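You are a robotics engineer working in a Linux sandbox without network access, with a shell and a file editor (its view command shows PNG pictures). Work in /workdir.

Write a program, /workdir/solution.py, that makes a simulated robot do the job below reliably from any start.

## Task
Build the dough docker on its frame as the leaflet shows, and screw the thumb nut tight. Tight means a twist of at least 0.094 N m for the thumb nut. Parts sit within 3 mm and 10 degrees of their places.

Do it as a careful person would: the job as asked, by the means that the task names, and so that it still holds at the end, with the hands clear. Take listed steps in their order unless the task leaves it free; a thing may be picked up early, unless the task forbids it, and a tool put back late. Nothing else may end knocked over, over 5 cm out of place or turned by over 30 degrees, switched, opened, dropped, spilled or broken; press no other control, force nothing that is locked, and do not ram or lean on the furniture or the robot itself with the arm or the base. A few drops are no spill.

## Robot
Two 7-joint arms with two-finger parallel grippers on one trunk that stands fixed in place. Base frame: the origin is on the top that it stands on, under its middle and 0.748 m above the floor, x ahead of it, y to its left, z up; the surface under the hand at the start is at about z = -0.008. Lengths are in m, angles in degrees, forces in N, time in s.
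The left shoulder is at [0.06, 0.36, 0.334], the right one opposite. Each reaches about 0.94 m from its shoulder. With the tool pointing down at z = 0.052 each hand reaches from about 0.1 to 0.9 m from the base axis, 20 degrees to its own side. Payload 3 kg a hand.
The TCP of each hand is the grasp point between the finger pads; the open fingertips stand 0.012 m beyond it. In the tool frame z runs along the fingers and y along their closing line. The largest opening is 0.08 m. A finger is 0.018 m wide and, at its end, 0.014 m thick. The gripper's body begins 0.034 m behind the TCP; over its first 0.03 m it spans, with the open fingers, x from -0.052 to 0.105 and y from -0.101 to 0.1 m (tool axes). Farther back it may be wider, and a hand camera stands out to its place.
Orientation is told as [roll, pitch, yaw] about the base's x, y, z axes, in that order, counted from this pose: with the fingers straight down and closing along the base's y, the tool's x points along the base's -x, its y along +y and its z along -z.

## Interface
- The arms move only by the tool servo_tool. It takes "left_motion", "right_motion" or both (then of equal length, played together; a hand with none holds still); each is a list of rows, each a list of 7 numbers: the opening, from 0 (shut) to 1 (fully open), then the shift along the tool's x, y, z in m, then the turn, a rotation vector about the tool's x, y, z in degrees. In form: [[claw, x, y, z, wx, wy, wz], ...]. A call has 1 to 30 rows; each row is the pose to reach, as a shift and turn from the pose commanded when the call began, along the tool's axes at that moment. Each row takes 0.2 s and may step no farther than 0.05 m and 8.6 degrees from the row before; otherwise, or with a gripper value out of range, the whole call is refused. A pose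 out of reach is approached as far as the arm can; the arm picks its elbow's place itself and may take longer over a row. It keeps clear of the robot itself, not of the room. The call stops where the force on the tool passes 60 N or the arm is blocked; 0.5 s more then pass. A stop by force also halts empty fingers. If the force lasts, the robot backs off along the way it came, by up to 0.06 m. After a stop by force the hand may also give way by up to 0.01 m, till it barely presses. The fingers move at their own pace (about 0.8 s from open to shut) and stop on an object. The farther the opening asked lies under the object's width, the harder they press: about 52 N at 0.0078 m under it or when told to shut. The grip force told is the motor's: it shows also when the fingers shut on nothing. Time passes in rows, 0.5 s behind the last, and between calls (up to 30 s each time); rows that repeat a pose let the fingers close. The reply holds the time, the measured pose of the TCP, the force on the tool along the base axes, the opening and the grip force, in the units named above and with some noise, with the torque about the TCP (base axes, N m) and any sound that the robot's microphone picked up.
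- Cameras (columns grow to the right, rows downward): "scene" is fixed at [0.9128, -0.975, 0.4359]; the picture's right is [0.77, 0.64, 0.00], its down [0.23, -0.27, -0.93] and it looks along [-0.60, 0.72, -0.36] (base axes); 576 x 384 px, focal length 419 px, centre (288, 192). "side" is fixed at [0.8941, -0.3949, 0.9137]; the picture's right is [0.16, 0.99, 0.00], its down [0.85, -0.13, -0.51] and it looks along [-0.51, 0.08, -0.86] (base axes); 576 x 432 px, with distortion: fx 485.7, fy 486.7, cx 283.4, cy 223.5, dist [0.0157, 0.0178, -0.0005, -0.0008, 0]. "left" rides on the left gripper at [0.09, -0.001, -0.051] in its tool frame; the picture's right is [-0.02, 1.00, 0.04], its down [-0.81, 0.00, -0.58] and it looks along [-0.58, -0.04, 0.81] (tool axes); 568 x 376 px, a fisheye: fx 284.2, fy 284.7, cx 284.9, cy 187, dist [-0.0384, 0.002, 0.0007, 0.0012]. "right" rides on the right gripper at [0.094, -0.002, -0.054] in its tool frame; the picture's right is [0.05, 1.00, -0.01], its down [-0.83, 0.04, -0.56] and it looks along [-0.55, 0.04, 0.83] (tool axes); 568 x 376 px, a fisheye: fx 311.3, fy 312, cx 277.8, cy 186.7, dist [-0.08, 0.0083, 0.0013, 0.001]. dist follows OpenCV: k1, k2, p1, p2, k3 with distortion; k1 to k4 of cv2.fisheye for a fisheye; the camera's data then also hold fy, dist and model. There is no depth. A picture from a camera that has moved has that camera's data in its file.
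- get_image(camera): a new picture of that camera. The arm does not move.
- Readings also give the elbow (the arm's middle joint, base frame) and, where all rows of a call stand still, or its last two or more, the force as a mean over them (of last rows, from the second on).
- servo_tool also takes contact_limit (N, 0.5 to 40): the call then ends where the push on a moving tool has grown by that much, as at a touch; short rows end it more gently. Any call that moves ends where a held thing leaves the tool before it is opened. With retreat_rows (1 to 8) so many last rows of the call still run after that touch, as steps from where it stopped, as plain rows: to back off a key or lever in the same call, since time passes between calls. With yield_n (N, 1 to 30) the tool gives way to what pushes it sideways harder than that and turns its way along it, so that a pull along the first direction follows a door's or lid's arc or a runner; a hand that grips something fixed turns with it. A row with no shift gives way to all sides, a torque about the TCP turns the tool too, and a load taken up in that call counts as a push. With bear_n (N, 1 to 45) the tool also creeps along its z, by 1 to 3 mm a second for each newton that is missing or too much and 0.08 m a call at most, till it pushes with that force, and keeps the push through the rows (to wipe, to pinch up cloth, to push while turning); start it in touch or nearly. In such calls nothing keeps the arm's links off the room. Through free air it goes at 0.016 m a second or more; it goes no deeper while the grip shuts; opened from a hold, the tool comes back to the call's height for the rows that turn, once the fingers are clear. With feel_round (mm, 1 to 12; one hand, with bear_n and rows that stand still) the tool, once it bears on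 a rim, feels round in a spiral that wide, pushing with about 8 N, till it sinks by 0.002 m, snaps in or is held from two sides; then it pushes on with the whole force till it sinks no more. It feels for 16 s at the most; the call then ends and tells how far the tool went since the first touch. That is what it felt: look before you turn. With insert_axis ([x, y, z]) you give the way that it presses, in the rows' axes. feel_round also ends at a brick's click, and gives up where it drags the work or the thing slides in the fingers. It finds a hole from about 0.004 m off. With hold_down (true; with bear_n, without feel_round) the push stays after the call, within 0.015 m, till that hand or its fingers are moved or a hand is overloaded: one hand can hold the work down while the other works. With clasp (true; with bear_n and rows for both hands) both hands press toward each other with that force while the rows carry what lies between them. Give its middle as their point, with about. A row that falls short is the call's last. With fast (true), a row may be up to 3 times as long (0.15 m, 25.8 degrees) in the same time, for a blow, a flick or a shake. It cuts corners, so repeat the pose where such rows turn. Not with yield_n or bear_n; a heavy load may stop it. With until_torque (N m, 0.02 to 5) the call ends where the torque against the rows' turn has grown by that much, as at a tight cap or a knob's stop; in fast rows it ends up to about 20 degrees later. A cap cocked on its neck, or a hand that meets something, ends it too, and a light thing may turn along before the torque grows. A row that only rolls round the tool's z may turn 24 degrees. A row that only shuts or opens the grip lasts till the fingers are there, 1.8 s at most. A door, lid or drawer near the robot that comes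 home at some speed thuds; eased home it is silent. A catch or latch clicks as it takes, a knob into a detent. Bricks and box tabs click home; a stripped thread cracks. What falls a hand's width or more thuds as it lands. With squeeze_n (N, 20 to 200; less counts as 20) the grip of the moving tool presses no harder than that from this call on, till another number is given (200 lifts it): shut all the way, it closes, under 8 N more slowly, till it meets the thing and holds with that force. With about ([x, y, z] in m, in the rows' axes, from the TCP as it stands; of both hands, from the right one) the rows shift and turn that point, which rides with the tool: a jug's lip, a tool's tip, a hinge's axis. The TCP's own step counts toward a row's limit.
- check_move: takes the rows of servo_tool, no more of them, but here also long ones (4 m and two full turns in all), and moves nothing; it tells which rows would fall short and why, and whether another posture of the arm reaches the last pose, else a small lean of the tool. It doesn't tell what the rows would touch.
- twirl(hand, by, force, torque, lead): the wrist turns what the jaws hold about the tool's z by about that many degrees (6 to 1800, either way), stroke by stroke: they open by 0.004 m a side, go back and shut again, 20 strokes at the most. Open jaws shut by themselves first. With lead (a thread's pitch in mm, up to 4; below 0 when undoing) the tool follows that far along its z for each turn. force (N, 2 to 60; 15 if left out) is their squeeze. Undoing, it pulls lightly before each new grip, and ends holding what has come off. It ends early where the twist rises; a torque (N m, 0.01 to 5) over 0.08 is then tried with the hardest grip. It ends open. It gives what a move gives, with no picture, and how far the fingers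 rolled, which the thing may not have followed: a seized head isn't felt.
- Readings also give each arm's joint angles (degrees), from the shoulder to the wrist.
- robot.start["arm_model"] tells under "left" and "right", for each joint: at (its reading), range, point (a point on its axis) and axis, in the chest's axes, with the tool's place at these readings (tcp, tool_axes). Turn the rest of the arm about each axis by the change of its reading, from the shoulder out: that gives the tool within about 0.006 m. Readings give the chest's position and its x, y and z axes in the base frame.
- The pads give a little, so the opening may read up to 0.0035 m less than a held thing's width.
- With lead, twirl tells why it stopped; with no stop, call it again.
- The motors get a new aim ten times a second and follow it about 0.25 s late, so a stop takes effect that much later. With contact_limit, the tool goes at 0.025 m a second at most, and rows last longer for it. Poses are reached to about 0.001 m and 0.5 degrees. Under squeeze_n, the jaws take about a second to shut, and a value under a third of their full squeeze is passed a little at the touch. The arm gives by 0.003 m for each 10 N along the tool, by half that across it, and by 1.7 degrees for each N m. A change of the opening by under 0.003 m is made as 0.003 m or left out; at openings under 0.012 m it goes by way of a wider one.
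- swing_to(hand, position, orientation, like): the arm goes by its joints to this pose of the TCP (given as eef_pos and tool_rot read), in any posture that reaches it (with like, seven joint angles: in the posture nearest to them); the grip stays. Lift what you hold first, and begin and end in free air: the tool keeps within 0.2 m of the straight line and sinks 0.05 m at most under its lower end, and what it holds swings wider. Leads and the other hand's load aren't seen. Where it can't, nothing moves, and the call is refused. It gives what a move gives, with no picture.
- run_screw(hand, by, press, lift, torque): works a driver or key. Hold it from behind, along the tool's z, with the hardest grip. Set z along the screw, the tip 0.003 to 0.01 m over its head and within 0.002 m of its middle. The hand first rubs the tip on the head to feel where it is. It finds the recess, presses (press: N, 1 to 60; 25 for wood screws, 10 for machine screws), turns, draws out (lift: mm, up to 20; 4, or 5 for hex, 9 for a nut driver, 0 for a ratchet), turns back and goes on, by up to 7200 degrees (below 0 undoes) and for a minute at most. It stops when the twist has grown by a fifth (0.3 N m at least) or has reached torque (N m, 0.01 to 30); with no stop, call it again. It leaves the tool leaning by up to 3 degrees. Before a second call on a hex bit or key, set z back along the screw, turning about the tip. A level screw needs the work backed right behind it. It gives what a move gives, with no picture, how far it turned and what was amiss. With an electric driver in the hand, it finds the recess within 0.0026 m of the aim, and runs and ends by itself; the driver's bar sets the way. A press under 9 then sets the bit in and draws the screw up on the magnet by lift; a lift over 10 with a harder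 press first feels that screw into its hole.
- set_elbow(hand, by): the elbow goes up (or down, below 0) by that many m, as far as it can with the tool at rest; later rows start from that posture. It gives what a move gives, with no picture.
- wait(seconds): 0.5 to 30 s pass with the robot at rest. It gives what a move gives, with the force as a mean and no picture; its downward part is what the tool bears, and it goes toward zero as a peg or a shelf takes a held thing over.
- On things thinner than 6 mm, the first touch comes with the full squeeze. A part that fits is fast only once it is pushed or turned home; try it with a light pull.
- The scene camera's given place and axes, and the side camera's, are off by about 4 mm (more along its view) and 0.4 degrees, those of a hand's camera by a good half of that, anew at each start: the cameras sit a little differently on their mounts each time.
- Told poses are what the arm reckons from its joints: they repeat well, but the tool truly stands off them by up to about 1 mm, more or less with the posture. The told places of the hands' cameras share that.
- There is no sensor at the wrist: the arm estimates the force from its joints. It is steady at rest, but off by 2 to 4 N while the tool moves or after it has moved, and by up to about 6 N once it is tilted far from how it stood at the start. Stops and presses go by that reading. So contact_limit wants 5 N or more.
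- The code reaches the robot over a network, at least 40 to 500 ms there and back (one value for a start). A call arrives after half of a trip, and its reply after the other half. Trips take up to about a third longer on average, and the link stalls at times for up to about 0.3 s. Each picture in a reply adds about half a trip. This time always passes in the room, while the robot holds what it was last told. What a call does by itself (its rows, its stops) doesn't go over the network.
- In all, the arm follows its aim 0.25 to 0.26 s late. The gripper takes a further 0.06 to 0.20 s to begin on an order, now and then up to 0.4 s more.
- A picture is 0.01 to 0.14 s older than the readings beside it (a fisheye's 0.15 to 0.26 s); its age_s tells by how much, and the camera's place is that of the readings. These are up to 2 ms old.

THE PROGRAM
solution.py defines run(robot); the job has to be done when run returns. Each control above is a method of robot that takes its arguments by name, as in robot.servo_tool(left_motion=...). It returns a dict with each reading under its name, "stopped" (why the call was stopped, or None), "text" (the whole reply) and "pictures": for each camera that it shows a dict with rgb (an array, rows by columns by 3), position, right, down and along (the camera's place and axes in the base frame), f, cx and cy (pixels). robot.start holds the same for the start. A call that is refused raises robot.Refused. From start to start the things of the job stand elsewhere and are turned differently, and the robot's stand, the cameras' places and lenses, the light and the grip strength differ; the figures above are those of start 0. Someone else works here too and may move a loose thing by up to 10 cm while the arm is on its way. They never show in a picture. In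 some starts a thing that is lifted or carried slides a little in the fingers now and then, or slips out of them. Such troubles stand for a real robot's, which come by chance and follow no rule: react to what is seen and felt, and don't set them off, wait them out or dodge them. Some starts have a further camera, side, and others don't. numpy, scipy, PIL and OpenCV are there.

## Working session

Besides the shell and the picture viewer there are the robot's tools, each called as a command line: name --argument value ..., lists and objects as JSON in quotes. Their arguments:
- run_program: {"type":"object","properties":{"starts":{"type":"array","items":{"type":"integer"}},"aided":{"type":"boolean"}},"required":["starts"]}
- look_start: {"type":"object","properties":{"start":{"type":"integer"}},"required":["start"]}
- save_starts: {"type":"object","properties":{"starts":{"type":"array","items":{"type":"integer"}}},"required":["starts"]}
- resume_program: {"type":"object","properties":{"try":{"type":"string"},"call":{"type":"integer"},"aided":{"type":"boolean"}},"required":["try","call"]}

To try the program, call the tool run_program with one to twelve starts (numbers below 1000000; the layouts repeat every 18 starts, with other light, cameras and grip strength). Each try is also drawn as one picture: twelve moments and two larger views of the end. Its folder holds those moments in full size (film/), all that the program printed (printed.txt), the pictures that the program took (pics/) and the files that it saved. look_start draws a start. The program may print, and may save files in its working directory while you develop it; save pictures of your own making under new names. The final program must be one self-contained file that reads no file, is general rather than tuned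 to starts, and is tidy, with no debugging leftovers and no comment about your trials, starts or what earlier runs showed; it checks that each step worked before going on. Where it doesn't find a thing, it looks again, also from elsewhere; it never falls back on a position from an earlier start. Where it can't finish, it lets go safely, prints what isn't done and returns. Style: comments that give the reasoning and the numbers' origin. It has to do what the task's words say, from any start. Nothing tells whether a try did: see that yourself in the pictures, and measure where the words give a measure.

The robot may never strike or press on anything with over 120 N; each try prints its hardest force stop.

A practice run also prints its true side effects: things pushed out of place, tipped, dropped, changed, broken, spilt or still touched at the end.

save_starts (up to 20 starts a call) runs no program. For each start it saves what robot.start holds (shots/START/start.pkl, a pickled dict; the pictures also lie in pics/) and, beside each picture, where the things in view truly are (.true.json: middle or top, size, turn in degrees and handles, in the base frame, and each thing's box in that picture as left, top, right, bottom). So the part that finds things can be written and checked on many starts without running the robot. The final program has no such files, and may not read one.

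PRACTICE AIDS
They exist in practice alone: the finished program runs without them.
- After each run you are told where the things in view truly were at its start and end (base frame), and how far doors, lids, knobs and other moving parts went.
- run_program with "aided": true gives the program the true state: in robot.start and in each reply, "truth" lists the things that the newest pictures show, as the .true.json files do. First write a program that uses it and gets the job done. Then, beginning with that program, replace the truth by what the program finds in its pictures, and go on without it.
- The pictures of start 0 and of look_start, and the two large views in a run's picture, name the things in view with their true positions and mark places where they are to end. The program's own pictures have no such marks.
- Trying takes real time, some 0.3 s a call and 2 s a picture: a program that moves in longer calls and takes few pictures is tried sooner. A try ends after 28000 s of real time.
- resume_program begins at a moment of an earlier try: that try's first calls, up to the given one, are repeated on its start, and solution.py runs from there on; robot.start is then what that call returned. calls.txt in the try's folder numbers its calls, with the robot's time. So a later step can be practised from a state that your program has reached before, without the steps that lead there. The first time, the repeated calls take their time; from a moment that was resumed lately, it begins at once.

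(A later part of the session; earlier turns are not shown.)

```bash
cd /workdir/dev; sed -n 1,420p src/80_job.py
```

```text
# ---------------------------------------------------------------------------
# The job
# ---------------------------------------------------------------------------

SQUEEZE = 30        # N: holds any of these light parts, and is kind to the spikes
TOUCH = 6           # N: just over what the force reading wanders by while the arm moves
LEAD = 1.25         # mm: the pitch of an 8 mm thread
TWIST = 0.3         # N m: the 0.094 asked for, and 0.2 for what the arm's estimate may be off by
NUT_SQUEEZE = 60    # N: the hardest; pads that slipped on a tight nut would roll it out, and the frame with it
# A bore's chamfer takes the axle from 2 mm off. After misses, the aim is varied by this much in turn.
AIMS = 0.0015 * np.array([(0, 0, 0), (0, 0, 0), (1, 0, 0), (-1, 0, 0), (0, 1, 0), (0, -1, 0)])


@dataclass
class Hold:
    """A part in a hand."""
    arm: Arm
    kind: Kind
    foot: np.ndarray    # the middle of its foot, in the tool frame
    pitch: float        # the hand's lean for setting it down
    source: tuple       # the part as it lay, and the grip that took it
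    askew: bool = False         # whether it has to be set down and taken anew to sit true in the fingers
    seen: np.ndarray = None     # where the camera saw its middle when it was picked up


class Builder:
    def __init__(self, robot):
        self.robot = robot
        self.arms = [Arm(robot, side) for side in ("left", "right")]
        self.room = Room([arm.shoulder for arm in self.arms])
        self.overview = []      # the survey's pictures
        self.held = None
        self.active = None      # the arm that moved last
        self.knocks = self.misses = 0
        self.twists = 0         # how often the nut has taken the full twist since it last turned

    # Getting about

    def go(self, arm, *poses, **options):
        """A move through free air. If the arm meets something, it backs off the way it came."""
        trail = steps_between([arm.pose, arm.pose, *poses], 0.02, 8.0)
        if arm.move(*poses, **options):
            return
        if self.held and not self.still_held():
            raise Retry(f"the {self.held.kind.name} slipped out of the fingers")
        if arm.stopped:
            self.knocks += "contact_limit" not in options
            arm.move(trail[max(np.linalg.norm(trail[:, :3] - arm.tcp, axis=1).argmin() - 2, 0)])
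        if self.knocks > 2:
            raise GiveUp("the arms keep meeting something that the cameras do not show")
        raise Retry(f"the {arm.side} hand did not get through")

    def follow(self, arm, way):
        """Go along a route, in stretches short enough to keep the elbow in its place."""
        if len(way) > 1:
            # Each corner is named twice, since the arm lags its aim and would cut it.
            steps = steps_between([arm.pose, *np.repeat(way[:-1], 2, axis=0)], 0.044, 7.9)
            for stretch in np.array_split(steps, -(-len(steps) // (7 if arm.by_wall else 13))):
                self.go(arm, *stretch)
                if abs(arm.pose[4]) < 1 and arm.pose[2] > self.room.table_z + CARRY - 0.01:
                    arm.straighten()
        self.go(arm, way[-1])

    def park(self, arm):
        """Draw an arm up and in, and turn it as far from the other as the wall allows."""
        wall, facing = self.room.wall
        for turn in range(60, -91, -15):
            place = at_height(arm.shoulder + 0.3 * heading(np.sign(arm.shoulder[1]) * turn), 0.62)
            if (place - wall) @ heading(facing) < 0.25:
                continue
            for way in islice(routes(self.room, arm, pose_at(place, arm.easy_yaw(place))), 3):
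                if arm.can_follow(way):
                    self.follow(arm, way)
                    arm.parked = True
                    return
        raise Retry(f"the {arm.side} arm could not make room")

    def travel(self, arm, goal, then=(), wanted=None):
        """Take a hand to a pose, if there is a way there and on through the poses in `then`."""
        for way in islice(routes(self.room, arm, goal, wanted), 3):
            for other in self.arms:
                if other is not arm and not other.parked:
                    self.park(other)
            if arm.can_follow([*way, *then]):
                arm.parked, self.active = False, arm
                self.follow(arm, way)
                return True
        return False

    def axle_yaw(self, arm):
        """The yaw at which an arm works at the axle, or None if that is out of its reach.
        A disc held between two spikes then has one spike along the handle, as in the leaflet."""
        frame = self.room.frame
        if not 0.27 < level_distance(frame.foot, arm.shoulder) < 0.74:
            return None
        middle = arm.easy_yaw(frame.foot)
        return middle + wrap(frame.yaw + 15 - middle, 30)

    # Looking

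    def look_round(self, arm, reach):
        """Pictures to all sides. Nothing is known of the room yet, so the hand only turns on
        the spot. If it begins far out it may be near a wall, but the way in along its own arm
        is free; the nearer in it comes the higher it goes, so that the arm is not folded up."""
        shots = [arm.picture()]
        place = arm.within(arm.tcp, 0.0, reach)
        place[2] = 0.79 - level_distance(place, arm.shoulder)
        arm.move(pose_at(place, arm.pose[3]))
        for turn in np.sign(arm.unwound) * np.array([-120, -40, 40, 120]):
            if not arm.move(pose_at(place, arm.easy_yaw(place) + turn)) and arm.stopped:
                break
            arm.straighten()
            shots.append(arm.picture())
        arm.offset = camera_offset(shots[::-1])
        arm.parked = False
        return [hand_view(*shot, FULL_OPENING, arm.offset) for shot in shots]

    def survey(self, reach):
        """Find the frame, the leaflet, the wall and the parts."""
        room = self.room
        views = [View(self.robot.get_image(camera=name)["pictures"][name])
                 for name in ("scene", "side") if name in self.robot.start["pictures"]]
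        for arm in self.arms:
            views += self.look_round(arm, reach)
        self.overview += views
        room.frame = find_frame(self.overview, room.table_z)
        room.leaflet = find_leaflet(self.overview, room.table_z)
        room.wall = find_wall(self.overview, room.table_z, room.leaflet)
        self.arms.sort(key=lambda arm: level_distance(arm.shoulder, room.frame.foot))
        for arm in self.arms:
            arm.by_wall = (arm.shoulder - room.wall[0]) @ heading(room.wall[1]) < 0.5
        self.study_frame()
        room.note_parts(self.overview)
        self.feel_table()

    def study_frame(self):
        """Pass over the frame with the nearer hand and measure it."""
        room, frame = self.room, self.room.frame
        arm = self.arms[0]
        views = []
        middle = arm.easy_yaw(frame.foot + 0.1 * heading(frame.yaw))
        for along in (0.21, 0.09, -0.02):
            place = frame.foot + along * heading(frame.yaw) + CARRY * UP
            if self.travel(arm, pose_at(place, middle + wrap(frame.yaw + 90 - middle, 180))):
                views.append(arm.look())
        self.overview += views
        fit = measure_frame(views, frame) if len(views) > 1 else None
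        if fit is None or fit.share < 0.25:
            raise Retry("the frame's outline was not seen")
        room.frame = Frame(fit.place, bearing(fit.axes[:, 0]), fit.scale, fit.place + fit.scale * AXLE_TOP * UP)
        room.table_z = fit.place[2]

    def feel_table(self):
        """Touch the table till two spots agree on its height, so that later the fingertips can stop
        just short of it. An arm feels gently only half stretched and with its hand upright."""
        arm, heights = self.arms[0], []
        spots = self.free_spots(arm)
        for spot in spots[np.argsort(np.abs(level_distance(spots, arm.shoulder) - 0.53) // 0.1, kind="stable")]:
            for grip in islice(self.plain_grips(arm, Part(SPACER, spot), 0), 1):
                arm.opening = grip.opening
                if not self.travel(arm, hover_over(grip.pose), [grip.pose]):
                    continue
                if arm.move(raised(grip.pose, 0.006), step=0.005, contact_limit=TOUCH + 2):
                    if not arm.move(raised(grip.pose, -0.008), step=0.0007, contact_limit=TOUCH):
                        heights.append(arm.tcp[2] - FINGERTIP)
                self.go(arm, hover_over(grip.pose))
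            if len(heights) > 1 and np.ptp(heights[-2:]) < 0.0008:
                return self.room.set_table(np.mean(heights[-2:]))
        raise Retry("the table was not felt where it was seen")

    def lookouts(self):
        """Spots to look at, from the last hand outward, with the hand's turn for each.
        Every round looks from another side, since the stand may hide a part."""
        room, frame = self.room, self.room.frame
        here = at_height(self.active.tcp, room.table_z)
        spots = placed(lattice(0.09 + span(0.5, 0.25), span(0.5, 0.25), [0]), frame.foot, frame.yaw)
        spots = spots[wood_share(self.overview, room.table_z, spots, 0.1) > 0.2]
        for turn in (0, 110, -110):
            for spot in [here, *spots[np.argsort(level_distance(spots, here))]]:
                yield spot, turn

    def look_at(self, spot, turn):
        """Look for parts about this spot. The camera's view is wide, so the arm need not strain."""
        for arm in self.arms:
            yaw = arm.easy_yaw(spot) + turn
            place = arm.within(spot + (CARRY + 0.03) * UP - 0.08 * heading(yaw), 0.36, 0.72)
            if level_distance(spot, arm.shoulder) < 0.9 and self.travel(arm, pose_at(place, yaw)):
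                self.room.note_parts([arm.look()])
                return

    # Picking up and setting down

    def reach(self, part):
        """Bring a hand over a part, and give the grip that it is to take."""
        def handicap(arm, pitch):
            """It costs to set the part down again, to use the far arm and to change arms."""
            detour = 7 * bool(pitch or part.tilt or self.axle_yaw(arm) is None) + 12 * (arm is not self.arms[0])
            return (5 if part.laid else 1) * detour + 4 * (arm is not self.active)

        choices = [(cost + handicap(arm, pitch), grip) for arm in self.arms for pitch in LEANS
                   for cost, grip in grip_choices(self.room, arm, part, pitch)]
        # With each attempt the hand may use a little more of the margins: it feels its way down.
        for grip in islice(best_grips(self.room, part, choices, -0.0005 * (1 + part.attempts)), 40):
            grip.arm.opening = grip.opening
            if self.travel(grip.arm, hover_over(grip.pose), [grip.pose], part):
                return grip
            part.tried.append(grip)
        raise Retry(f"no hand can get at the {part.kind.name}")

    def lower_hand(self, arm, grip):
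        """Lower the hand along its fingers to a grip, feeling its way. Gives how far short it ends."""
        if arm.move(shifted(grip, [0, 0, -0.012]), step=0.005, contact_limit=TOUCH + 2):
            arm.resync()
            arm.move(grip, step=0.002, contact_limit=TOUCH + 2)
        return np.linalg.norm(arm.tcp - grip[:3])

    def settle_over(self, part):
        """Reach for a part till it is seen to lie where the grip has it: it may be moved while
        the hand is on its way. Gives the grip."""
        room, kind = self.room, part.kind
        for _ in range(5):
            grip = self.reach(part)
            planned = replace(part)
            view = grip.arm.look()
            room.note_parts([view])
            if part not in room.loose:
                raise Retry(f"the {kind.name} is no longer where it was")
            fit = measure_part(view, part, room.frame.scale)
            if fit.share < 0.35:
                part.tilt, part.turn = 0, None
                break
            part.place = at_height(fit.place + fit.scale * kind.height / 2 * fit.axes[:, 2], room.table_z)
            part.tilt, part.sure = 90 * round(slope(fit.axes) / 90), True
            part.turn = bearing(fit.axes[:, 1]) - 90 if kind is DISC or part.tilt else None
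            if part.lies_like(planned):
                grip.pose[:3] += part.place - planned.place
                return grip
        part.tried.append(grip)
        raise Retry(f"the {kind.name} was not seen clearly")

    def pick(self, part):
        kind = part.kind
        part.attempts += 1
        grip = self.settle_over(part)
        part.tried.append(grip)
        arm, pose = grip.arm, grip.pose
        if self.lower_hand(arm, pose) > 0.002:
            arm.move(hover_over(pose), step=0.02)
            raise Retry(f"the fingers did not get down beside the {kind.name}")
        arm.set_fingers(0.0, squeeze_n=SQUEEZE)
        foot = (part.place - arm.tcp) @ arm.tool * [1, 0, 1]      # the pads have centred it
        self.held = Hold(arm, kind, foot, laying_lean(part, pose[4]), (part, grip))
        if not self.still_held():
            self.let_go()
            arm.move(hover_over(pose), step=0.02)
            raise Retry(f"the fingers did not close on the {kind.name}")
        self.held.askew = self.held.pitch != 0 or not self.sits_right(arm.look())
        self.room.loose.remove(part)
        self.go(arm, hover_over(pose), step=0.02)

    def still_held(self):
        """Whether the fingers stand at the part's width. The pads give by up to 3.5 mm, a leaning
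        pad may sink in between a disc's spikes, and a tilted part may be held by its faces."""
        kind, arm, scale = self.held.kind, self.held.arm, self.room.frame.scale
        least = kind.height if self.held.source[0].tilt else 2 * kind.face if self.held.pitch else kind.gripped
        return ("left the tool" not in (arm.stopped or "")
                and scale * least - 0.004 < arm.width < 2 * scale * kind.radius + 0.002)

    def sits_right(self, view):
        """Whether the part in the upright hand shows where it should. From this flat angle the
        camera tells a place only to 3 mm, but a change since the first look to a millimetre."""
        held = self.held
        fit = measure_held(view, held.kind, held.foot, self.room.frame.scale)
        middle = (fit.place + held.kind.height / 2 * fit.axes[:, 2] - view.tcp) @ view.tool
        if held.seen is None:
            held.seen = middle
        return (fit.share > 0.25 and slope(fit.axes) < 8
                and abs(middle[0] - held.foot[0]) < 0.003 and abs(middle[0] - held.seen[0]) < 0.0012)

    def let_go(self):
        self.held.arm.set_fingers(opening_for(self.held.kind))
        self.held = None

    def free_spots(self, arm):
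        """Places on the open table in easy reach of this arm and of the one at the axle, nearest first."""
        room, frame = self.room, self.room.frame
        spots = placed(lattice(0.09 + span(0.45, 0.03), span(0.36, 0.03), [0]), frame.foot, frame.yaw)
        for user, farthest in ((self.arms[0], 0.7), (arm, 0.76)):
            reach = level_distance(spots, user.shoulder)
            spots = spots[(reach > 0.35) & (reach < farthest)]
        centres, radii = room.obstacles(arm)
        spots = spots[(cdist(spots[:, :2], centres[:, :2]) > radii + 0.045).all(1)]
        spots = spots[wood_share(self.overview, room.table_z, spots, 0.055) > 0.75]
        return spots[np.argsort(level_distance(spots, arm.tcp))]

    def plain_grips(self, arm, part, pitch):
        """Grips on a part's middle that have room to spare."""
        choices = [(cost, grip) for cost, grip in grip_choices(self.room, arm, part, pitch)
                   if level_distance(grip.pose, part.place) < 0.001]
        return best_grips(self.room, part, choices, ROOMY)

    def resting_places(self):
        """The held part as it might lie, each time with the grip for setting it down there: best
        where an upright hand can take it to the axle, at worst where it came from."""
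        held = self.held
        for wanted in (3, 0):       # upright grips to choose from, since a disc's spikes rule out some
            for spot in self.free_spots(held.arm)[:60]:
                part = Part(held.kind, spot, laid=True)
                if len(list(islice(self.plain_grips(self.arms[0], part, 0), wanted))) == wanted:
                    for grip in islice(self.plain_grips(held.arm, part, held.pitch), 2):
                        yield part, grip
        yield held.source

    def set_down(self):
        """Put the held part on the table. Gives it as a loose part."""
        room, held, arm = self.room, self.held, self.held.arm
        early = 0.006       # a part that has slid touches sooner
        for part, grip in self.resting_places():
            if not self.travel(arm, hover_over(grip.pose), [grip.pose]):
                continue
            if self.lower_hand(arm, raised(grip.pose, 0.001)) < early:
                part.place = at_height(arm.tcp + arm.tool @ held.foot, room.table_z)
                self.let_go()
                room.loose.append(part)
            self.go(arm, hover_over(grip.pose))
            if self.held is None:
                return part
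            early = min(early + 0.012, 0.03)    # either something lies there, or the part hangs lower still
        raise Retry("there is no room to set a part down")

    # Building

    def look_at_tip(self, arm):
        """Two pictures of the axle's tip. From 45 mm up and 35 mm to either side, the camera
        sees it past a held part."""
        over = pose_at(self.room.frame.tip + 0.045 * UP, self.axle_yaw(arm))
        first, second = sorted((shifted(over, [0, side * 0.035, 0]) for side in (-1, 1)),
                               key=lambda pose: level_distance(pose, arm.pose))
        if not self.travel(arm, first, [second]):
            raise Retry(f"the {arm.side} hand has no way to the axle")
        views = [arm.look()]
        self.go(arm, second)
        return views + [arm.look()]

    def locate_tip(self, views):
        """Bring the place of the axle's tip up to date with such pictures."""
        room, frame = self.room, self.room.frame
        bare = frame.tip[2] - room.stack_top()
        # Close over a grey disc the grey tip hardly shows; but then that disc tells where it is.
        by_disc = bare < 0.025 and room.stacked[-1] is DISC
        if by_disc:
            fit = measure_stacked(views, DISC, frame, room.stack_top() - frame.scale * DISC.height)
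        else:
            fit = measure_tip(views, frame, bare)
        if fit.share < 0.3:
            raise Retry("the axle's tip was not seen")
        if not by_disc:
            frame.heights.append(fit.place[2])
        frame.tip = at_height(fit.place, np.median(frame.heights))

    def line_up(self):
        """Bring the held part just over the axle. Gives the pose at which its foot meets the tip."""
        frame, held, arm = self.room.frame, self.held, self.held.arm
        views = self.look_at_tip(arm)
        # One camera cannot tell a part that slid down from one that slid sideways.
        held.askew = not self.sits_right(views[1])
        if held.askew:
            raise Retry(f"the {held.kind.name} has slid in the fingers")
        self.locate_tip(views)
        meeting = shifted(pose_at(frame.tip, arm.pose[3]), arm.trim + AIMS[self.misses] - held.foot)
        self.approach(arm, raised(meeting, 0.006))
        return meeting

    def approach(self, arm, pose):
        """Across and then down to a pose. Each move takes out the errors of the one before."""
        self.go(arm, pose_at(at_height(pose, arm.pose[2]), pose[3]), step=0.02)
        arm.resync()
        self.go(arm, pose, step=0.005, contact_limit=TOUCH + 2)
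        arm.resync()

    def missed(self, arm, meeting):
        """Back off from the axle after a part has landed on its tip. That may have nudged either."""
        self.misses = (self.misses + 1) % len(AIMS)
        self.held.askew = self.misses % 2 == 1
        self.go(arm, pose_at(at_height(arm.pose, meeting[2] + 0.03), arm.pose[3]), step=0.005)
        raise Retry(f"the {self.held.kind.name} did not go onto the axle")

    def thread(self):
        """Put the held part on the axle, as far down as the palm allows, and let it slide home."""
        room, kind, arm = self.room, self.held.kind, self.held.arm
        meeting = self.line_up()
        entered = raised(meeting, -0.006)
        if not arm.move(raised(meeting, 0.005), entered, step=0.0012, contact_limit=TOUCH):
            # If the tip is in the bore's chamfer already, a firmer push centres the two.
            if arm.tcp[2] > meeting[2] - 0.001 or not arm.move(entered, step=0.001, contact_limit=2 * TOUCH):
                self.missed(arm, meeting)
        arm.trim, self.misses = arm.trim + AIMS[self.misses], 0
        depth = min(0.038, room.frame.tip[2] - room.stack_top() - 0.001)
        arm.move(raised(meeting, -depth), step=0.004, contact_limit=TOUCH)
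        self.let_go()
        self.go(arm, raised(meeting, 0.03), step=0.02)
        if not self.note_stacked(arm, kind):
            raise Retry(f"the {kind.name} was not seen on the stack")

    def note_stacked(self, arm, kind):
        """Whether a part of this kind now lies on top of the stack; if so, count it."""
        room = self.room
        if measure_stacked([arm.look()], kind, room.frame, room.stack_top()).share < 0.4:
            if measure_stacked(self.look_at_tip(arm), kind, room.frame, room.stack_top()).share < 0.35:
                return False
        room.stacked.append(kind)
        return True

    def start_nut(self):
        """Set the held nut on the thread and give it its first turns."""
        arm = self.held.arm
        meeting = self.line_up()
        arm.move(raised(meeting, 0.005), raised(meeting, -0.008), step=0.001, contact_limit=TOUCH)
        # Turned under a light push, it finds the middle: its mouth then lies 2 to 4 mm over the tip.
        arm.move(pose_at(arm.pose, arm.pose[3] - 40), bear_n=TOUCH + 2)
```

```bash
cd /workdir/dev; sed -n 420,560p src/80_job.py; cat src/70_room.py
```

```text
        arm.move(pose_at(arm.pose, arm.pose[3] - 40), bear_n=TOUCH + 2)
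        arm.resync()
        if not (self.still_held() and 0.0015 < meeting[2] - arm.tcp[2] < 0.007):
            # Should the thread have caught after all, the nut would lift the frame out of its stand.
            arm.move(pose_at(arm.pose, arm.pose[3] + 150))
            self.missed(arm, meeting)
        self.held, self.room.nut_on = None, True
        self.turn_nut(arm)

    def turn_nut(self, arm):
        """Turn the nut on by a few turns, or till it takes the full twist, and lift the hand off it."""
        reply = arm.note(self.robot.twirl(hand=arm.side, by=1800, force=NUT_SQUEEZE, torque=TWIST, lead=LEAD))
        if reply["fingers rolled"] > 45:    # more than pads settling on the next of its ten flats
            self.twists = 0
        self.twists += "torque asked for" in (reply["stopped"] or "")
        arm.resync()
        arm.opening = opening_for(NUT)
        over = at_height(arm.tcp, self.room.frame.tip[2] + 0.045)
        self.go(arm, pose_at(over, arm.pose[3]), step=0.02)
        self.go(arm, pose_at(over, self.axle_yaw(arm)))

    def tighten(self):
        """Turn the nut till it has taken the full twist twice running and is seen at the thread's end."""
        arm, frame = self.active, self.room.frame
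        for _ in range(8):
            views = self.look_at_tip(arm)
            nut = measure_nut(views, frame)
            if nut.share < 0.35:
                # Over the brass bush, a bare tip shows very clearly.
                self.room.nut_on = measure_tip(views, frame, THREAD_LENGTH).share < 0.5
                raise Retry("the thumb nut was not seen on the axle")
            frame.tip = at_height(nut.place, frame.tip[2])
            if self.twists > 1 and frame.tip[2] - nut.place[2] > 0.7 * THREAD_LENGTH:
                self.room.stacked.append(NUT)
                return
            grip = grip_pose(nut.place, arm.pose[3], 0.0)
            self.approach(arm, grip)
            if level_distance(nut.place, frame.foot) > 0.003:
                # Turning has walked the frame along the slot in its stand: draw it back by the nut.
                arm.set_fingers(0.0, squeeze_n=SQUEEZE)
                grip[:2] = frame.foot[:2]
            arm.move(grip, step=0.001, contact_limit=TOUCH)
            self.turn_nut(arm)
        raise GiveUp("the thumb nut did not come tight")

    def choose(self, kind, lookouts):
        """The part to pick up next. Those beside the axle go first: the stack would shut them in."""
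        room = self.room
        while not any(part.kind is kind and part.attempts < (8 if part.sure else 3) for part in room.loose):
            if (lookout := next(lookouts, None)) is None:
                break
            self.look_at(*lookout)
        parts = [part for part in room.loose if part.kind is kind and part.attempts < 8
                 or part.attempts < 3 and level_distance(part.place, room.frame.foot) < 0.07]
        if not parts:
            raise GiveUp(f"no {kind.name} was found that a hand can pick up")
        return min(parts, key=lambda part: (part.attempts, level_distance(part.place, room.frame.foot)))

    def note_lost(self):
        """The held part has slipped out. Over the axle it may have dropped into its place;
        else it is looked for on the table when it is needed."""
        arm, kind = self.held.arm, self.held.kind
        self.let_go()
        if level_distance(arm.tcp, self.room.frame.tip) > 0.03 or self.axle_yaw(arm) is None:
            return
        if kind is NUT:
            self.room.nut_on = True
        else:
            self.note_stacked(arm, kind)

    def add(self, kind):
        """One step of the leaflet."""
        room = self.room
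        count = len(room.stacked)
        ready = None        # a part that was just set down to be taken anew
        lookouts = self.lookouts()
        for _ in range(40):
            try:
                if room.nut_on:
                    self.tighten()
                elif self.held is None:
                    self.pick(ready if ready in room.loose and ready.kind is kind else self.choose(kind, lookouts))
                    lookouts = self.lookouts()
                elif not self.still_held():
                    self.note_lost()
                elif self.held.kind is not kind or self.held.askew or self.axle_yaw(self.held.arm) is None:
                    ready = self.set_down()
                elif kind is NUT:
                    self.start_nut()
                else:
                    self.thread()
            except (Retry, self.robot.Refused) as why:
                print(f"Trying again: {why}.")
                ready = None
            if len(room.stacked) > count:
                return
        raise GiveUp(f"the next {kind.name} could not be fitted")

    def build(self):
        for reach in (0.38, 0.33, 0.28):
            try:
                self.survey(reach)
                break
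            except (Retry, self.robot.Refused) as why:
                print(f"Looking again: {why}.")
        else:
            raise GiveUp("the kit was not found")
        for kind in STACK + [NUT]:
            self.add(kind)

    def stand_back(self):
        """Put down whatever is still in a hand, and take the hand clear of the work."""
        for _ in range(3):
            with suppress(Retry, GiveUp, self.robot.Refused):
                if self.held and self.still_held():
                    self.set_down()
                elif self.held:
                    self.let_go()
                if self.active:
                    self.park(self.active)
                return
        print("Not done: " + ("a part is still in the hand." if self.held else "the hand is not clear of the work."))


def run(robot):
    builder = Builder(robot)
    try:
        builder.build()
        print("All parts are on the axle, and the thumb nut is tight.")
    except GiveUp as why:
        missing = (STACK + [NUT])[len(builder.room.stacked):]
        print(f"Not done: {why}. Still to be fitted: {', '.join(kind.name for kind in missing)}.")
    builder.stand_back()
# ---------------------------------------------------------------------------
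# Keeping clear of the room. The robot avoids only itself, so the hand, wrist
# and forearm are tested here against all that the cameras have found.
# ---------------------------------------------------------------------------

# The right hand as boxes in the tool frame (measured in the fixed cameras' pictures); the left is its mirror.
HAND_BOXES = np.array([
    [(-0.022, -0.103, -0.100), (0.022, 0.103, -0.034)],     # palm
    [(-0.053, -0.023, -0.076), (-0.020, 0.023, -0.037)],    # the box on its back
    [(0.072, -0.020, -0.080), (0.110, 0.020, -0.050)],      # camera
    [(0.078, -0.020, -0.050), (0.102, 0.020, -0.041)],      # its lowest edge
    [(-0.036, -0.020, -0.100), (0.085, 0.020, -0.062)],     # its bracket
    [(-0.034, -0.090, -0.140), (0.034, 0.000, -0.100)],     # the bulge on the arm's last link
    [(-0.012, 0.000, -0.130), (0.012, 0.103, -0.100)],      # the plug opposite
    [(-0.044, -0.044, -0.290), (0.044, 0.044, -0.100)]])    # that link
HOVER = 0.06        # back from a grip; from here the hand's camera looks straight at the part
CARRY = 0.235       # over the table: a held part passes the tallest axle by 3 cm
ROOMY = 0.01        # to spare under way, where that can be had
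LEANS = (-25, -19, -13, -7, 0, 8, 15, 22, 29, 36, 43)       # any farther, camera or box would meet the table


class Room:
    """All that is known of the bench."""

    def __init__(self, shoulders):
        self.shoulders = shoulders
        self.table_z = -0.005   # till it is measured: the robot stands within about 1 cm of the top
        self.frame = self.leaflet = self.wall = None
        self.loose = []         # parts on the table
        self.stacked = []       # kinds on the axle; the nut counts once it is tight
        self.nut_on = False

    def stack_top(self):
        return self.table_z + self.frame.scale * (COLLAR_TOP + sum(kind.height for kind in self.stacked))

    def set_table(self, z):
        self.table_z = z
        for place in [self.frame.foot] + [part.place for part in self.loose]:
            place[2] = z

    def fixtures(self):
        """All but the table and the loose parts, as groups of balls: (centres, radius).
        The radii include a margin for how well each thing's place is known."""
        groups = [(filled((0, 0, 0), (0, 0, 0.09), 0.015), 0.052),          # the mast between the arms
                  (filled((-0.04, 0, 0.11), (0.04, 0, 0.11), 0.02), 0.04),
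                  (np.linspace((0, 0, 0.12), (-0.06, 0, 0.6), 25), 0.03)]
        for shoulder in self.shoulders:     # each arm's plate, and its column, from which the robot keeps 2 cm
            foot = at_height(shoulder, self.table_z)
            groups += [(foot + filled((-0.15, -0.09, 0.005), (0.094, 0.09, 0.005), 0.014), 0.011),
                       (foot + filled((-0.06, 0, 0.03), (0, 0, 0.09), 0.03), 0.09),
                       (filled(foot + 0.12 * UP, shoulder, 0.03), 0.09)]
        k = self.frame.scale
        rod = filled((0, 0, COLLAR_TOP), (0, 0, AXLE_TOP), 0.006)
        kit = [(filled((first + 0.003, 0.003 - half, top - 0.003),          # the stand's plate and rim
                       (STAND_TO - 0.003, half - 0.003, top - 0.003), 0.0055), 0.004)
               for first, half, top in ((STAND_FROM, STAND_HALF_WIDTH, STAND_HEIGHT),
                                        (RIM_FROM, RIM_HALF_WIDTH, RIM_HEIGHT))]
        kit += [(filled((0.151, -0.015, 0.03), (0.163, 0.015, 0.097), 0.008), 0.008),         # the cradle
                (filled((0.058, 0, 0.03), (0.058, 0, HANDLE_HEIGHT), 0.006), 0.012),          # the fork
                (filled((0.066, 0, HANDLE_HEIGHT), (HANDLE_TO - 0.007, 0, HANDLE_HEIGHT), 0.006), 0.015),
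                (rod, 0.008), (rod[-1:], 0.021 if self.nut_on else 0.01)]                     # the axle
        kit += [(point + 0.019 * heading(np.arange(0, 360, 20)), 0.01) for point in rod
                if self.table_z + k * point[2] < self.stack_top() - 0.001]
        groups += [(placed(k * centres, self.frame.foot, self.frame.yaw), radius) for centres, radius in kit]
        foot, facing, width = self.leaflet
        up, across = filled((0, -0.5), (1, 0.5), 0.04).T
        card = np.stack([-LEAFLET_DEPTH * up, across, LEAFLET_HEIGHT * up], 1)
        flap = np.stack([-1.25 * LEAFLET_DEPTH * up, across, 0 * up], 1)
        groups.append((placed(width * np.vstack([card, flap]), foot, facing), 0.012))
        wall = filled((0, -0.9, 0), (0, 0.9, 1.0), 0.05)
        duct = filled((0.05, -0.9, 0.19), (0.05, 0.9, 0.28), 0.045)
        groups.append((placed(np.vstack([wall, duct]), *self.wall), 0.04))
        return groups

    def obstacles(self, arm, wanted=None):
        """The centres and radii of all those balls, and of such round the other arm's shoulder and round
        every loose part but the wanted one. The robot guards that shoulder itself, so for a part
        that is hard to get the hand may try nearer to it."""
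        rims = [(part.place + self.frame.scale * (part.kind.radius * heading(np.arange(0, 360, 20))
                                                  + part.kind.height * UP), 0.001)
                for part in self.loose if part is not wanted]
        shoulder = [arm.shoulder * [1, -1, 1]], 0.16 - 0.02 * (wanted.attempts // 2 if wanted else 0)
        groups = [*self.fixtures(), *rims, shoulder]
        return (np.vstack([centres for centres, _ in groups]),
                np.hstack([np.full(len(centres), radius) for centres, radius in groups]))

    def note_parts(self, views):
        """Bring the list of loose parts up to date with these pictures."""
        for centres, radius in self.fixtures():
            for view in views:
                view.hide_balls(centres, radius)
        cameras = np.array([view.position[:2] for view in views])
        seen = find_parts(views, self.table_z, self.frame.scale,
                          np.maximum(cameras.min(0) - 0.5, BENCH_LOW), np.minimum(cameras.max(0) + 0.5, BENCH_HIGH))
        unseen = list(self.loose)
        pairs = [(level_distance(part.place, new.place), part, new) for part in unseen for new in seen]
        for distance, part, new in sorted(pairs, key=lambda pair: pair[0]):
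            if part.kind is new.kind and distance < part.kind.radius + 0.012 and part in unseen and new in seen:
                if not part.tilt:       # else its colour shows beside its place
                    part.place = new.place
                unseen.remove(part)
                seen.remove(new)
        for part in unseen:     # it is gone if bare wood shows in its place
            if wood_share(views, self.table_z, part.place + part.kind.height / 2 * UP, part.kind.face) > 0.85:
                self.loose.remove(part)
        self.loose += seen


def clearance(obstacles, arm, poses, opening, loaded=False):
    """For each pose, the least room between the arm and an obstacle (15 mm at most)."""
    points, margins = obstacles
    inner = opening / 2
    fingers = np.array([[(-0.009, inner, -0.006), (0.009, inner + 0.015, FINGERTIP)],
                        [(-0.011, inner, -0.034), (0.011, inner + 0.029, -0.006)]])
    load = np.array([[(-inner, -inner / 2, 0), (inner, inner / 2, FINGERTIP)]])
    boxes = np.vstack([HAND_BOXES * [1, arm.sense, 1], fingers, fingers * [1, -1, 1], load[:int(loaded)]])
    middles, halves = boxes.mean(1), np.abs(boxes[:, 1] - boxes[:, 0]) / 2
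    result = []
    for pose, axes, (balls, radii) in zip(poses, tool_axes(poses[:, 3], poses[:, 4]), arm.forearm(poses)):
        room = (cdist(balls, points) - radii[:, None] - margins).min()
        local = (points - pose[:3]) @ axes
        near = (np.abs(local - [0.03, 0, -0.14]) - margins[:, None] < [0.1, 0.12, 0.17]).all(1)
        outside = np.abs(local[near, None] - middles) - halves
        gaps = np.linalg.norm(np.maximum(outside, 0), axis=2) + np.minimum(outside.max(2), 0)
        result.append((gaps.min(1) - margins[near]).min(initial=min(room, 0.015)))
    return np.array(result)


def routes(room, arm, goal, wanted=None):
    """Ways to a pose that keep clear of the room: straight if it is near, else up, across and down."""
    obstacles = room.obstacles(arm, wanted)

    def margin(way):
        """The least room along a way. What an end lacks is excused near that end."""
        poses = steps_between([way[0], *way], 0.015, 8.0)
        in_reach = arm.may_reach(poses)
        if not in_reach[in_reach.argmax():].all():      # it may begin at the end of a joint's range
            return -np.inf
        spare = clearance(obstacles, arm, poses, max(arm.width, arm.opening), arm.opening == 0)
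        gain = 0.002 * np.arange(-1, len(poses) - 1)
        excused = np.minimum(min(spare[0], 0) + gain, gain[::-1] if way[-1] is goal else np.inf)
        return spare[spare < excused].min(initial=ROOMY)

    def ways_up(pose, z):
        """Ways to an upright pose at this height: straight up if the arm can, or slanting off to any side."""
        over = arm.within(at_height(pose, max(z, pose[2])), 0.30, 0.76)
        yaw = np.clip(pose[3], arm.easy_yaw(over) - 144, arm.easy_yaw(over) + 144)
        yield [pose, pose_at(over, yaw)]
        for far, side in lattice([0.04, 0.1, 0.16], np.arange(0, 360, 45)):
            top = pose_at(over + far * heading(side), yaw)
            yield [pose, top]
            yield [pose, pose_at(pose[:3] + far * heading(side) + 0.02 * UP, *pose[3:]), top]
            yield [pose, pose_at(top, *pose[3:]), top]

    def roomiest(ways):
        best, most = None, -0.001
        for way in ways:
            if (spare := margin(way)) >= ROOMY:
                return way
            if spare > most:
                best, most = way, spare
        return best

    def round_the_shoulder(a, b, wider):
        ends = np.array([a, b])[:, :3]
        reach = np.linspace(*level_distance(ends, arm.shoulder), 5) + wider * np.array([0, 1, 1, 1, 0])
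        poses = np.linspace(a, b, 5)
        poses[:, :2] = (arm.shoulder + reach[:, None] * heading(np.linspace(*bearing(ends - arm.shoulder), 5)))[:, :2]
        return poses

    if not arm.may_reach(goal[None]):
        return
    # Only up high can an arm be straightened; but a part is safer carried low, should it slip out.
    stay_low = arm.opening == 0 and arm.straight() and not arm.by_wall
    near = 0.03 if arm.cramped() else 0.33 if stay_low else 0.15
    if (np.linalg.norm(goal[:3] - arm.pose[:3]) < near and abs(goal[3] - arm.pose[3]) < 65
            and margin([arm.pose, goal]) >= ROOMY):
        yield [goal]
    for height in (CARRY, CARRY + 0.1):
        up, down = (roomiest(ways_up(pose, room.table_z + height)) for pose in (arm.pose, goal))
        if up and down:
            a, b = up[-1], down[-1]
            for across in ([a, b], round_the_shoulder(a, b, 0.0), round_the_shoulder(a, b, -0.08)):
                if margin(across) >= ROOMY / 2:
                    yield [*up[1:], *across[1:-1], *down[::-1]]


def grip_pose(place, yaw, pitch):
    """The pose that grips a part here, with the fingers' lowest corner 1 mm over the table."""
    lean = np.radians(abs(pitch))
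    return pose_at(place + (FINGERTIP * np.cos(lean) + FINGER_HALF_WIDTH * np.sin(lean) + 0.001) * UP, yaw, pitch)


def hover_over(grip):
    return shifted(grip, [0, 0, -HOVER])


def opening_for(kind):
    """7 mm to spare at either side of a part."""
    return 2 * kind.radius + 0.014


@dataclass
class Grip:
    arm: Arm
    pose: np.ndarray
    opening: float


def laying_lean(part, pitch):
    """The lean for setting down a part that was taken with this one. A tilted part is rolled
    as far as the hand can lean the other way, and so comes to lie on its next face."""
    return pitch if part.tilt == 0 else min(LEANS) if pitch > 0 else max(LEANS)


def holds_on(room, part, pitch):
    """Ways for the pads to lie on a part: a yaw (give or take the part's period), how far
    short of the part's middle they stop, and a cost for being less sure or less usual."""
    shorts = (0.0, 0.003, 0.006) if pitch else (0.0,)
    if part.tilt:
        holds = [(180 * (pitch <= 0), (90 - abs(pitch - laying_lean(part, pitch))) / 2),
                 (90, 60), (-90, 60)]       # by its faces it is not righted, but at least brought into the open
        return [(part.turn + turn, short, cost) for turn, cost in holds for short in shorts]
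    if part.turn is None:       # counted from the frame, to get the yaws that fit best beside it
        return [(room.frame.yaw + turn, short, 3 * (turn % 15 > 0))
                for turn in (0, 7.5, 15, 22.5) for short in shorts]
    if pitch == 0:              # a pad holds a disc firmly by two of its twelve spikes
        holds = [(15, 0.0, 0)]
    elif abs(pitch) < 20:       # for shifting it one will do
        holds = [(15, 0.0, 0), (0, 0.0, 0), (7.5, 0.0, 4), (-7.5, 0.0, 4)]
    else:                       # this pad is too narrow down there for two, and would wedge in between them
        holds = [(0, 0.0, 0), (15, 0.007, 0), (7.5, 0.0015, 14), (-7.5, 0.0015, 14)]
    return np.add(holds, [part.turn, 0, 0])


def grip_choices(room, arm, part, pitch):
    """Grips on a part with this lean, whether or not there is room for them, each with a cost.

    The lean is about the fingers' closing line, so the pads stay upright; it lets the hand
    stand away from the handle, the leaflet or the arm's own base. For more room still, the hand
    may stop short of the part's middle, or stand aside and sweep it in with one finger.
    """
    middle = arm.easy_yaw(part.place)
    asides = span((FULL_OPENING - opening_for(part.kind)) / 2, 0.01)
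    for first, short, drawback in holds_on(room, part, pitch):
        for yaw, aside in lattice(middle + wrap(first - middle + np.arange(0, 360, part.period)), asides):
            place = part.place + short * np.sign(pitch) * heading(yaw) + aside * heading(yaw + 90)
            cost = (drawback + 500 * abs(aside) + (500 + 20 * abs(pitch)) * short + 0.05 * abs(pitch)
                    + 0.01 * abs(yaw - middle) + 0.015 * abs(yaw - arm.pose[3]))
            yield cost, Grip(arm, grip_pose(place, yaw, pitch), opening_for(part.kind) + 2 * abs(aside))


def best_grips(room, part, choices, least_room):
    """Those of the choices for which there is room, the best first. Lack of room and likeness
    to a grip that failed add to the cost, so a choice is only tested once it is the cheapest."""
    obstacles = cache(partial(room.obstacles, wanted=part))

    @cache
    def tightness(index):
        grip = choices[index][1]
        way_in = np.linspace(grip.pose, hover_over(grip.pose), 5)
        if not grip.arm.may_reach(way_in).all():
            return np.inf
        for poses in (way_in[:1], way_in):      # most fail at the grip itself
            if (spare := clearance(obstacles(grip.arm), grip.arm, poses, grip.opening).min()) < least_room:
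                return np.inf
        _, elbow, wrist = grip.arm.bends(way_in)[0].T
        strain = max(elbow.max() - 170, 0) + max(-15 - wrist.min(), 0)      # near the joints' stops
        return 2e5 * max(0.011 - spare, 0) ** 2 + 3 * strain

    def doubt(grip):
        return sum(16 if abs(grip.pose[3] - old.pose[3]) < 25 else 4 for old in part.tried
                   if old.arm is grip.arm and abs(grip.pose[4] - old.pose[4]) < 10)

    queue = sorted((cost, index) for index, (cost, _) in enumerate(choices))
    while queue:
        least, index = heapq.heappop(queue)
        cost, grip = choices[index]
        total = cost + tightness(index) + doubt(grip)
        if total <= least:
            yield grip
        elif total < np.inf:
            heapq.heappush(queue, (total, index))
```

```bash
cd /workdir/dev; cat src/45_outlines.py src/47_eye.py; sed -n 1,120p src/40_find.py; cat t_459.py; cat src/05_head.py
```

```text
# ---------------------------------------------------------------------------
# Outlines of the kit's pieces, each in its own axes, for a camera at `eye`
# ---------------------------------------------------------------------------

def rod_edges(eye, a, b, radius, count):
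    """The two sides of a round rod."""
    a, b = np.asarray(a, float), np.asarray(b, float)
    aside = np.cross(unit(b - a), eye - a)
    nearer = min(radius / max(np.linalg.norm(aside), 1e-9), 1.0)
    front = nearer * np.cross(unit(aside), unit(b - a))
    offsets = [radius * (front + side * np.sqrt(1 - nearer ** 2) * unit(aside)) for side in (-1, 1)]
    return np.concatenate([segment(a + offset, b + offset, count) for offset in offsets])


def drum_edges(eye, radius, bottom, top):
    """What stands out of a cylinder: the far side of the face in sight, the other's near side, two flanks."""
    near = bearing(eye)
    half = np.degrees(np.arccos(min(radius / np.hypot(*eye[:2]), 1.0)))
    shown, hidden = (top, bottom) if eye[2] > bottom else (bottom, top)
    return np.concatenate([arc(shown * UP, radius, near + half + 10, near + 350 - half, 28),
                           arc(hidden * UP, radius, near - half, near + half, 28),
                           rod_edges(eye, (bottom + 0.001) * UP, (top - 0.001) * UP, radius, 5)])


def part_edges(kind, eye):
    near = bearing(eye)
    if kind is NUT:     # its head up to the chamfer, and so much of the boss under it as stands out beside it
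        under = 0.0069
        boss = drum_edges(eye, 0.0088, 0.0, under - 0.001)
        beside = level_distance(boss[:, 0], (boss[:, 0, 2:] - under) * eye / eye[2]) > kind.face + 0.001
        return np.concatenate([drum_edges(eye, kind.face, under, 0.0193), boss[beside]])
    edges = [arc(kind.height * UP, kind.bore, near - 75, near + 75, 12)]
    if kind is not DISC:
        return np.concatenate(edges + [drum_edges(eye, kind.face, 0.0, kind.height)])
    edges.append(arc(kind.height * UP, kind.face, 0, 350, 36))
    middle = kind.height / 2 * UP
    for out in heading(near - wrap(near, 30) + span(120, 30)):      # the hub hides the other spikes
        across = unit(np.cross(out, eye - middle))
        edges += [segment(middle + 0.0185 * out + side * 0.0022 * across,
                          middle + 0.025 * out + side * 0.0013 * across, 4) for side in (-1, 1)]
        point = middle + kind.radius * out
        edges.append(segment(point - 0.0003 * across, point + 0.0003 * across, 2))
    return np.concatenate(edges)


def tip_edges(eye, length):
    """So much of the axle as is bare, from its chamfered top down. The grey thread shows
    well; the shaft under it mirrors the wood."""
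    near = bearing(eye)
    edges = [arc(0 * UP, 0.0031, near + 115, near + 245, 20),
             rod_edges(eye, -0.0012 * UP, -min(length, THREAD_LENGTH) * UP, AXLE_RADIUS, 14)]
    if length > THREAD_LENGTH + 0.004:
        edges += [arc(-THREAD_LENGTH * UP, AXLE_RADIUS, near - 65, near + 65, 12),
                  rod_edges(eye, -THREAD_LENGTH * UP, -length * UP, AXLE_RADIUS, 12)]
    return np.concatenate(edges)


def frame_edges(eye):
    """The stand's plate and rim, the handle and the axle."""
    near = np.sign(eye[1])
    plate, rim = near * STAND_HALF_WIDTH, near * RIM_HALF_WIDTH
    return np.concatenate([
        segment([STAND_FROM, plate, 0], [STAND_TO, plate, 0], 40),
        segment([STAND_FROM, -plate, STAND_HEIGHT], [0.045, -plate, STAND_HEIGHT], 20),
        segment([STAND_FROM, -plate, STAND_HEIGHT], [STAND_FROM, plate, STAND_HEIGHT], 20),
        segment([STAND_TO, rim, STAND_HEIGHT], [STAND_TO, plate, STAND_HEIGHT], 6),
        segment([STAND_TO, -rim, RIM_HEIGHT], [STAND_TO, rim, RIM_HEIGHT], 14),
        rod_edges(eye, [0.12, 0, HANDLE_HEIGHT], [0.185, 0, HANDLE_HEIGHT], HANDLE_RADIUS, 15),
        AXLE_TOP * UP + tip_edges(eye - AXLE_TOP * UP, 0.13)])


@dataclass
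class Fit:
    place: np.ndarray
    axes: np.ndarray
    scale: float
    share: float        # of its outline that was found: 0.4 to 0.9 if it is there, up to 0.3 from stray edges


def trials(x=(0,), y=(0,), z=(0,), pitch=(0,), yaw=(0,), scale=(0,)):
    """Changes of a shape's place (m), turn (degrees) and size to be tried, along its own axes."""
    return lattice(x, y, z, [0], pitch, yaw, scale)


def fit_shape(views, edges_for, place, axes, scale, changes, shift, turn=(0, 0, 0), size=0.0, **options):
    """Lay a shape on the pictures: take the best of the changes, then refine it.
    shift, turn and size tell how far from there it may truly be."""
    edges = {view: edges_for((view.position - place) @ axes / scale) for view in views}

    def model(x, view):
        turned = edges[view] @ turn_by(-x[..., 3:6])[..., None, :, :]
        return place + (x[..., None, None, :3] + (scale + x[..., None, None, 6:]) * turned) @ axes.T

    scores = [sum(edge_score(view, model(batch, view)) for view in views)
              for batch in np.array_split(changes, 1 + len(changes) // 500)]
    spread = np.maximum([*shift, *turn, size], 1e-6)
    x, share = fit_edges(views, model, changes[np.hstack(scores).argmax()], spread, **options)
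    return Fit(place + axes @ x[:3], axes @ turn_by(x[3:6]), scale + x[6], share)


# ---------------------------------------------------------------------------
# The hand's camera
# ---------------------------------------------------------------------------

def pad_edges(_eye):
    """Edges of the two black pads of the open hand (tool frame, measured in its pictures)."""
    one = np.concatenate([
        segment([0.009, 0.0495, -0.0035], [0.009, 0.0495, 0.008], 12),
        segment([0.009, 0.0415, 0.0095], [0.009, 0.0485, 0.0095], 10),
        segment([-0.009, 0.0415, -0.0051], [-0.009, 0.0465, -0.0051], 8),
        segment([-0.009, 0.0405, -0.0041], [-0.009, 0.0405, -0.0011], 4)])
    return np.concatenate([one, one * [1, -1, 1]])


def camera_offset(shots):
    """How far a hand's camera truly sits from its told place, in the tool frame.

    The told place is some millimetres out, more than a bore's play on the axle.
    The pads stand beside the grasp point, so once they are seen where they are,
    so is everything near the fingers.
    """
    views = []
    for picture, tcp, tool in shots:
        view = View(picture)
        view.position, view.axes = (view.position - tcp) @ tool, view.axes @ tool
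        views.append(view)
    pads = fit_shape(views, pad_edges, np.zeros(3), np.eye(3), 1.0,
                     trials(span(0.009, 0.0015), span(0.008, 0.0005), span(0.009, 0.0005)), shift=[0.004] * 3)
    if pads.share < 0.4:
        raise Retry("a hand's camera did not show its fingers")
    return -pads.place


def hand_view(picture, tcp, tool, opening, offset):
    """A hand camera's view from its corrected place, without what the hand covers."""
    view = View(picture, tcp, tool)
    view.position = view.position + tool @ offset
    for y in np.arange(-0.1, 0.1, 0.02):        # the palm, in slices since the lens bends its edge
        view.hide(tcp + lattice([-0.02, 0.02], [y, y + 0.02], [-0.08, -0.033]) @ tool.T)
    for side in (-1, 1):
        inner = side * opening / 2
        pad = lattice([-0.009, 0.009], inner + side * np.array([-0.0005, 0.016]), [-0.005, 0.011])
        root = lattice([-0.011, 0.011], inner + side * np.array([0.016, 0.03]), [-0.034, -0.022])
        view.hide(tcp + pad @ tool.T)
        view.hide(tcp + np.vstack([root, lattice([-0.009, 0.009], [inner + side * 0.006,
                                                 inner + side * 0.016], [-0.004])]) @ tool.T)
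    return view


# ---------------------------------------------------------------------------
# The kit, and finding it by its colours
# ---------------------------------------------------------------------------

@dataclass(frozen=True)
class Kind:
    """A kind of part. Sizes are those of a kit of middling size, measured in close
    pictures; a kit is larger or smaller as a whole, by Frame.scale."""
    name: str
    radius: float       # over everything
    face: float         # radius of the round top face
    bore: float         # radius of the bore's mouth
    height: float
    gripped: float      # its width between the pads


BUSH = Kind("end bush", 0.0109, 0.0109, 0.0051, 0.0078, 0.0216)
DISC = Kind("spiked disc", 0.0262, 0.0170, 0.0051, 0.0109, 0.0497)
SPACER = Kind("spacer", 0.0094, 0.0094, 0.0049, 0.0099, 0.0188)
NUT = Kind("thumb nut", 0.0148, 0.0140, 0.0042, 0.0214, 0.0285)
KINDS = (BUSH, DISC, SPACER, NUT)

# The leaflet's steps 2 to 9, from the collar up; step 10 is the nut.
STACK = [BUSH] + [DISC, SPACER] * 5 + [DISC, BUSH]

# The frame in its stand: heights over the table, lengths from the axle toward the handle.
AXLE_RADIUS, AXLE_TOP, THREAD_LENGTH, COLLAR_TOP = 0.0039, 0.176, 0.0122, 0.0338
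HANDLE_HEIGHT, HANDLE_FROM, HANDLE_TO, HANDLE_RADIUS = 0.092, 0.088, 0.201, 0.0126
STAND_FROM, STAND_TO, STAND_HALF_WIDTH, STAND_HEIGHT = -0.029, 0.211, 0.0312, 0.010
RIM_FROM, RIM_HALF_WIDTH, RIM_HEIGHT = -0.018, 0.0196, 0.0224

# The leaflet's card, in shares of its width: how far its top edge lies behind and over its foot.
LEAFLET_DEPTH, LEAFLET_HEIGHT = 0.365, 0.632


@dataclass(eq=False)
class Part:
    kind: Kind
    place: np.ndarray           # on the table, under its middle
    tilt: int = 0               # 90 if it stands on its rim, 180 if the nut stands on its head
    turn: float = None          # the bearing of a disc's spike or of a tilted part's top, once seen from near by
    sure: bool = False          # whether its outline has been seen, and not only its colour
    laid: bool = False          # whether a hand set it down here, to be taken anew
    attempts: int = 0           # how often a hand has set out for it
    tried: list = field(default_factory=list)       # the grips that failed

    @property
    def period(self):
        """After how many degrees of yaw the grips on it repeat."""
        return 30 if self.tilt != 90 else 360 if self.kind is NUT else 180

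    def lies_like(self, other):
        """Whether a grip that was chosen for the other will do for this one."""
        if self.turn is None or other.turn is None:
            turned = self.turn != other.turn
        else:
            turned = abs(wrap(self.turn - other.turn, self.period)) > (10 if self.tilt else 3)
        return self.tilt == other.tilt and not turned and level_distance(self.place, other.place) < 0.0015


@dataclass
class Frame:
    foot: np.ndarray            # on the table, under the axle
    yaw: float                  # from the axle toward the handle
    scale: float = 1.0
    tip: np.ndarray = None      # the top of the axle, once seen from near by
    heights: list = field(default_factory=list)     # of that tip, at each close look


def ramp(value, zero, one):
    return np.clip((value - zero) / (one - zero), 0.0, 1.0).astype(np.float32)


def colour_maps(view, table_z):
    """For each pixel, how much it looks like each material (0 to 255).

    Colours are taken against the wooden top, the commonest warm colour in the picture. In
    logarithms, exposure and colour cast drop out; 10 grey levels more keep dark things' grain small.
    """
    log = np.log(view.rgb + np.float32(10))
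    colours, seen = view.read(log, lattice(span(0.45, 0.01) + 0.35, span(0.7, 0.01), [table_z]))
    colours = colours[seen] if seen.any() else log.reshape(-1, 3)
    warmth = colours @ [2, -1, -1]
    usual = np.median(warmth[np.abs(warmth - np.percentile(warmth, 90, method="nearest")) < 0.16])
    wood = np.median(colours[np.abs(warmth - usual) < 0.12], 0)
    red, green, blue = np.moveaxis(cv2.GaussianBlur(log, (0, 0), 0.6) - wood, -1, 0)
    light = (red + green + blue) / 3
    # Grain and sheen take the wood some 0.1 toward grey; paper and steel lie 0.25 to 0.7 from it.
    cool = ramp(green + blue - 2 * red, 0.13, 0.23)
    bluish = ramp(blue - red, 0.55, 0.8)
    reddish = ramp(red - green, 0.25, 0.45) * ramp(green - blue, 0.4, 0.25)
    brassy = ramp(green - blue, 0.1, 0.3)
    maps = {"wood": (1 - cool) * (1 - reddish) * (1 - brassy) * ramp(light, -1.0, -0.7),
            "red": reddish,
            BUSH: brassy,
            DISC: cool * (1 - bluish) * ramp(light, -0.25, 0.0),
            SPACER: bluish,
            NUT: ramp(light, -0.4, -0.65) * ramp(blue - red, 0.05, 0.15) * (1 - bluish)}
    return {material: np.uint8(255 * likeness) for material, likeness in maps.items()}


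def material_at(view, material, places, table_z):
    """How much these places look like a material (0 to 1), and whether each is in sight."""
    if view.materials is None:
        view.materials = colour_maps(view, table_z)
    likeness, seen = view.read(view.materials[material], places)
    return likeness * seen / np.float32(255), seen.astype(np.float32)


class Plan:
    """A level grid over the table, onto which pictures are laid."""

    def __init__(self, low, high, cell):
        self.cell = cell
        x, y = np.arange(low[0], high[0], cell), np.arange(low[1], high[1], cell)
        self.points = lattice(x, y, [0.0]).reshape(len(x), len(y), 3)

    def lay(self, view, material, table_z, height):
        """A material's map, for things at this height, and where the view has sight."""
        return material_at(view, material, self.points + (table_z + height) * UP, table_z)
from rec import *; from truth import runpics
P=np.array([.45,-.166,.002])
def near_views(run='054_start459'):
    ps={p['name']:p for p in runpics(run)}; out=[]
    for n,p in ps.items():
        cam=n[4:]
        if cam not in('left','right'): continue
        v=View(p); q=View(ps['000_'+cam]); tool=v.axes.T@q.axes@TOOL_DOWN; tcp=v.position-tool@[.092,0,-.052]
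        if np.linalg.norm(tcp-P)<.1: v=hand_view(p,tcp,tool,.066,np.zeros(3)); v.name=n; out.append(v)
    return out
if __name__=='__main__':
    vs=near_views(); print([v.name for v in vs])
    ims=[crop(v,P,85,2) for v in vs[-10:]]; ims+=[ims[0]*0]*(-len(ims)%5)
    cv2.imwrite('../view/a.png',np.vstack([np.hstack(ims[i:i+5]) for i in range(0,len(ims),5)]))
"""Build the dough docker on its frame, and screw the thumb nut tight.

1. Both hands look round. Colours give the rough places of the frame, the leaflet, the wall and the
   loose parts; outlines fitted to close pictures, and a touch of the table, give the exact ones.
2. Part by part, in the leaflet's order: pick it up, see how it sits in the fingers and where the
   axle's tip is, feel it onto the axle, let it slide home and see that it lies on the stack.
   A part that the hand cannot take upright, or that has slid in the fingers, is first set down
   in the open and taken anew. One that has slipped out is looked for.
3. The nut is started under a light push and turned till it takes the twist.

Lengths are in m, angles in degrees and forces in N. Places are in the base frame unless told otherwise.
"""
```

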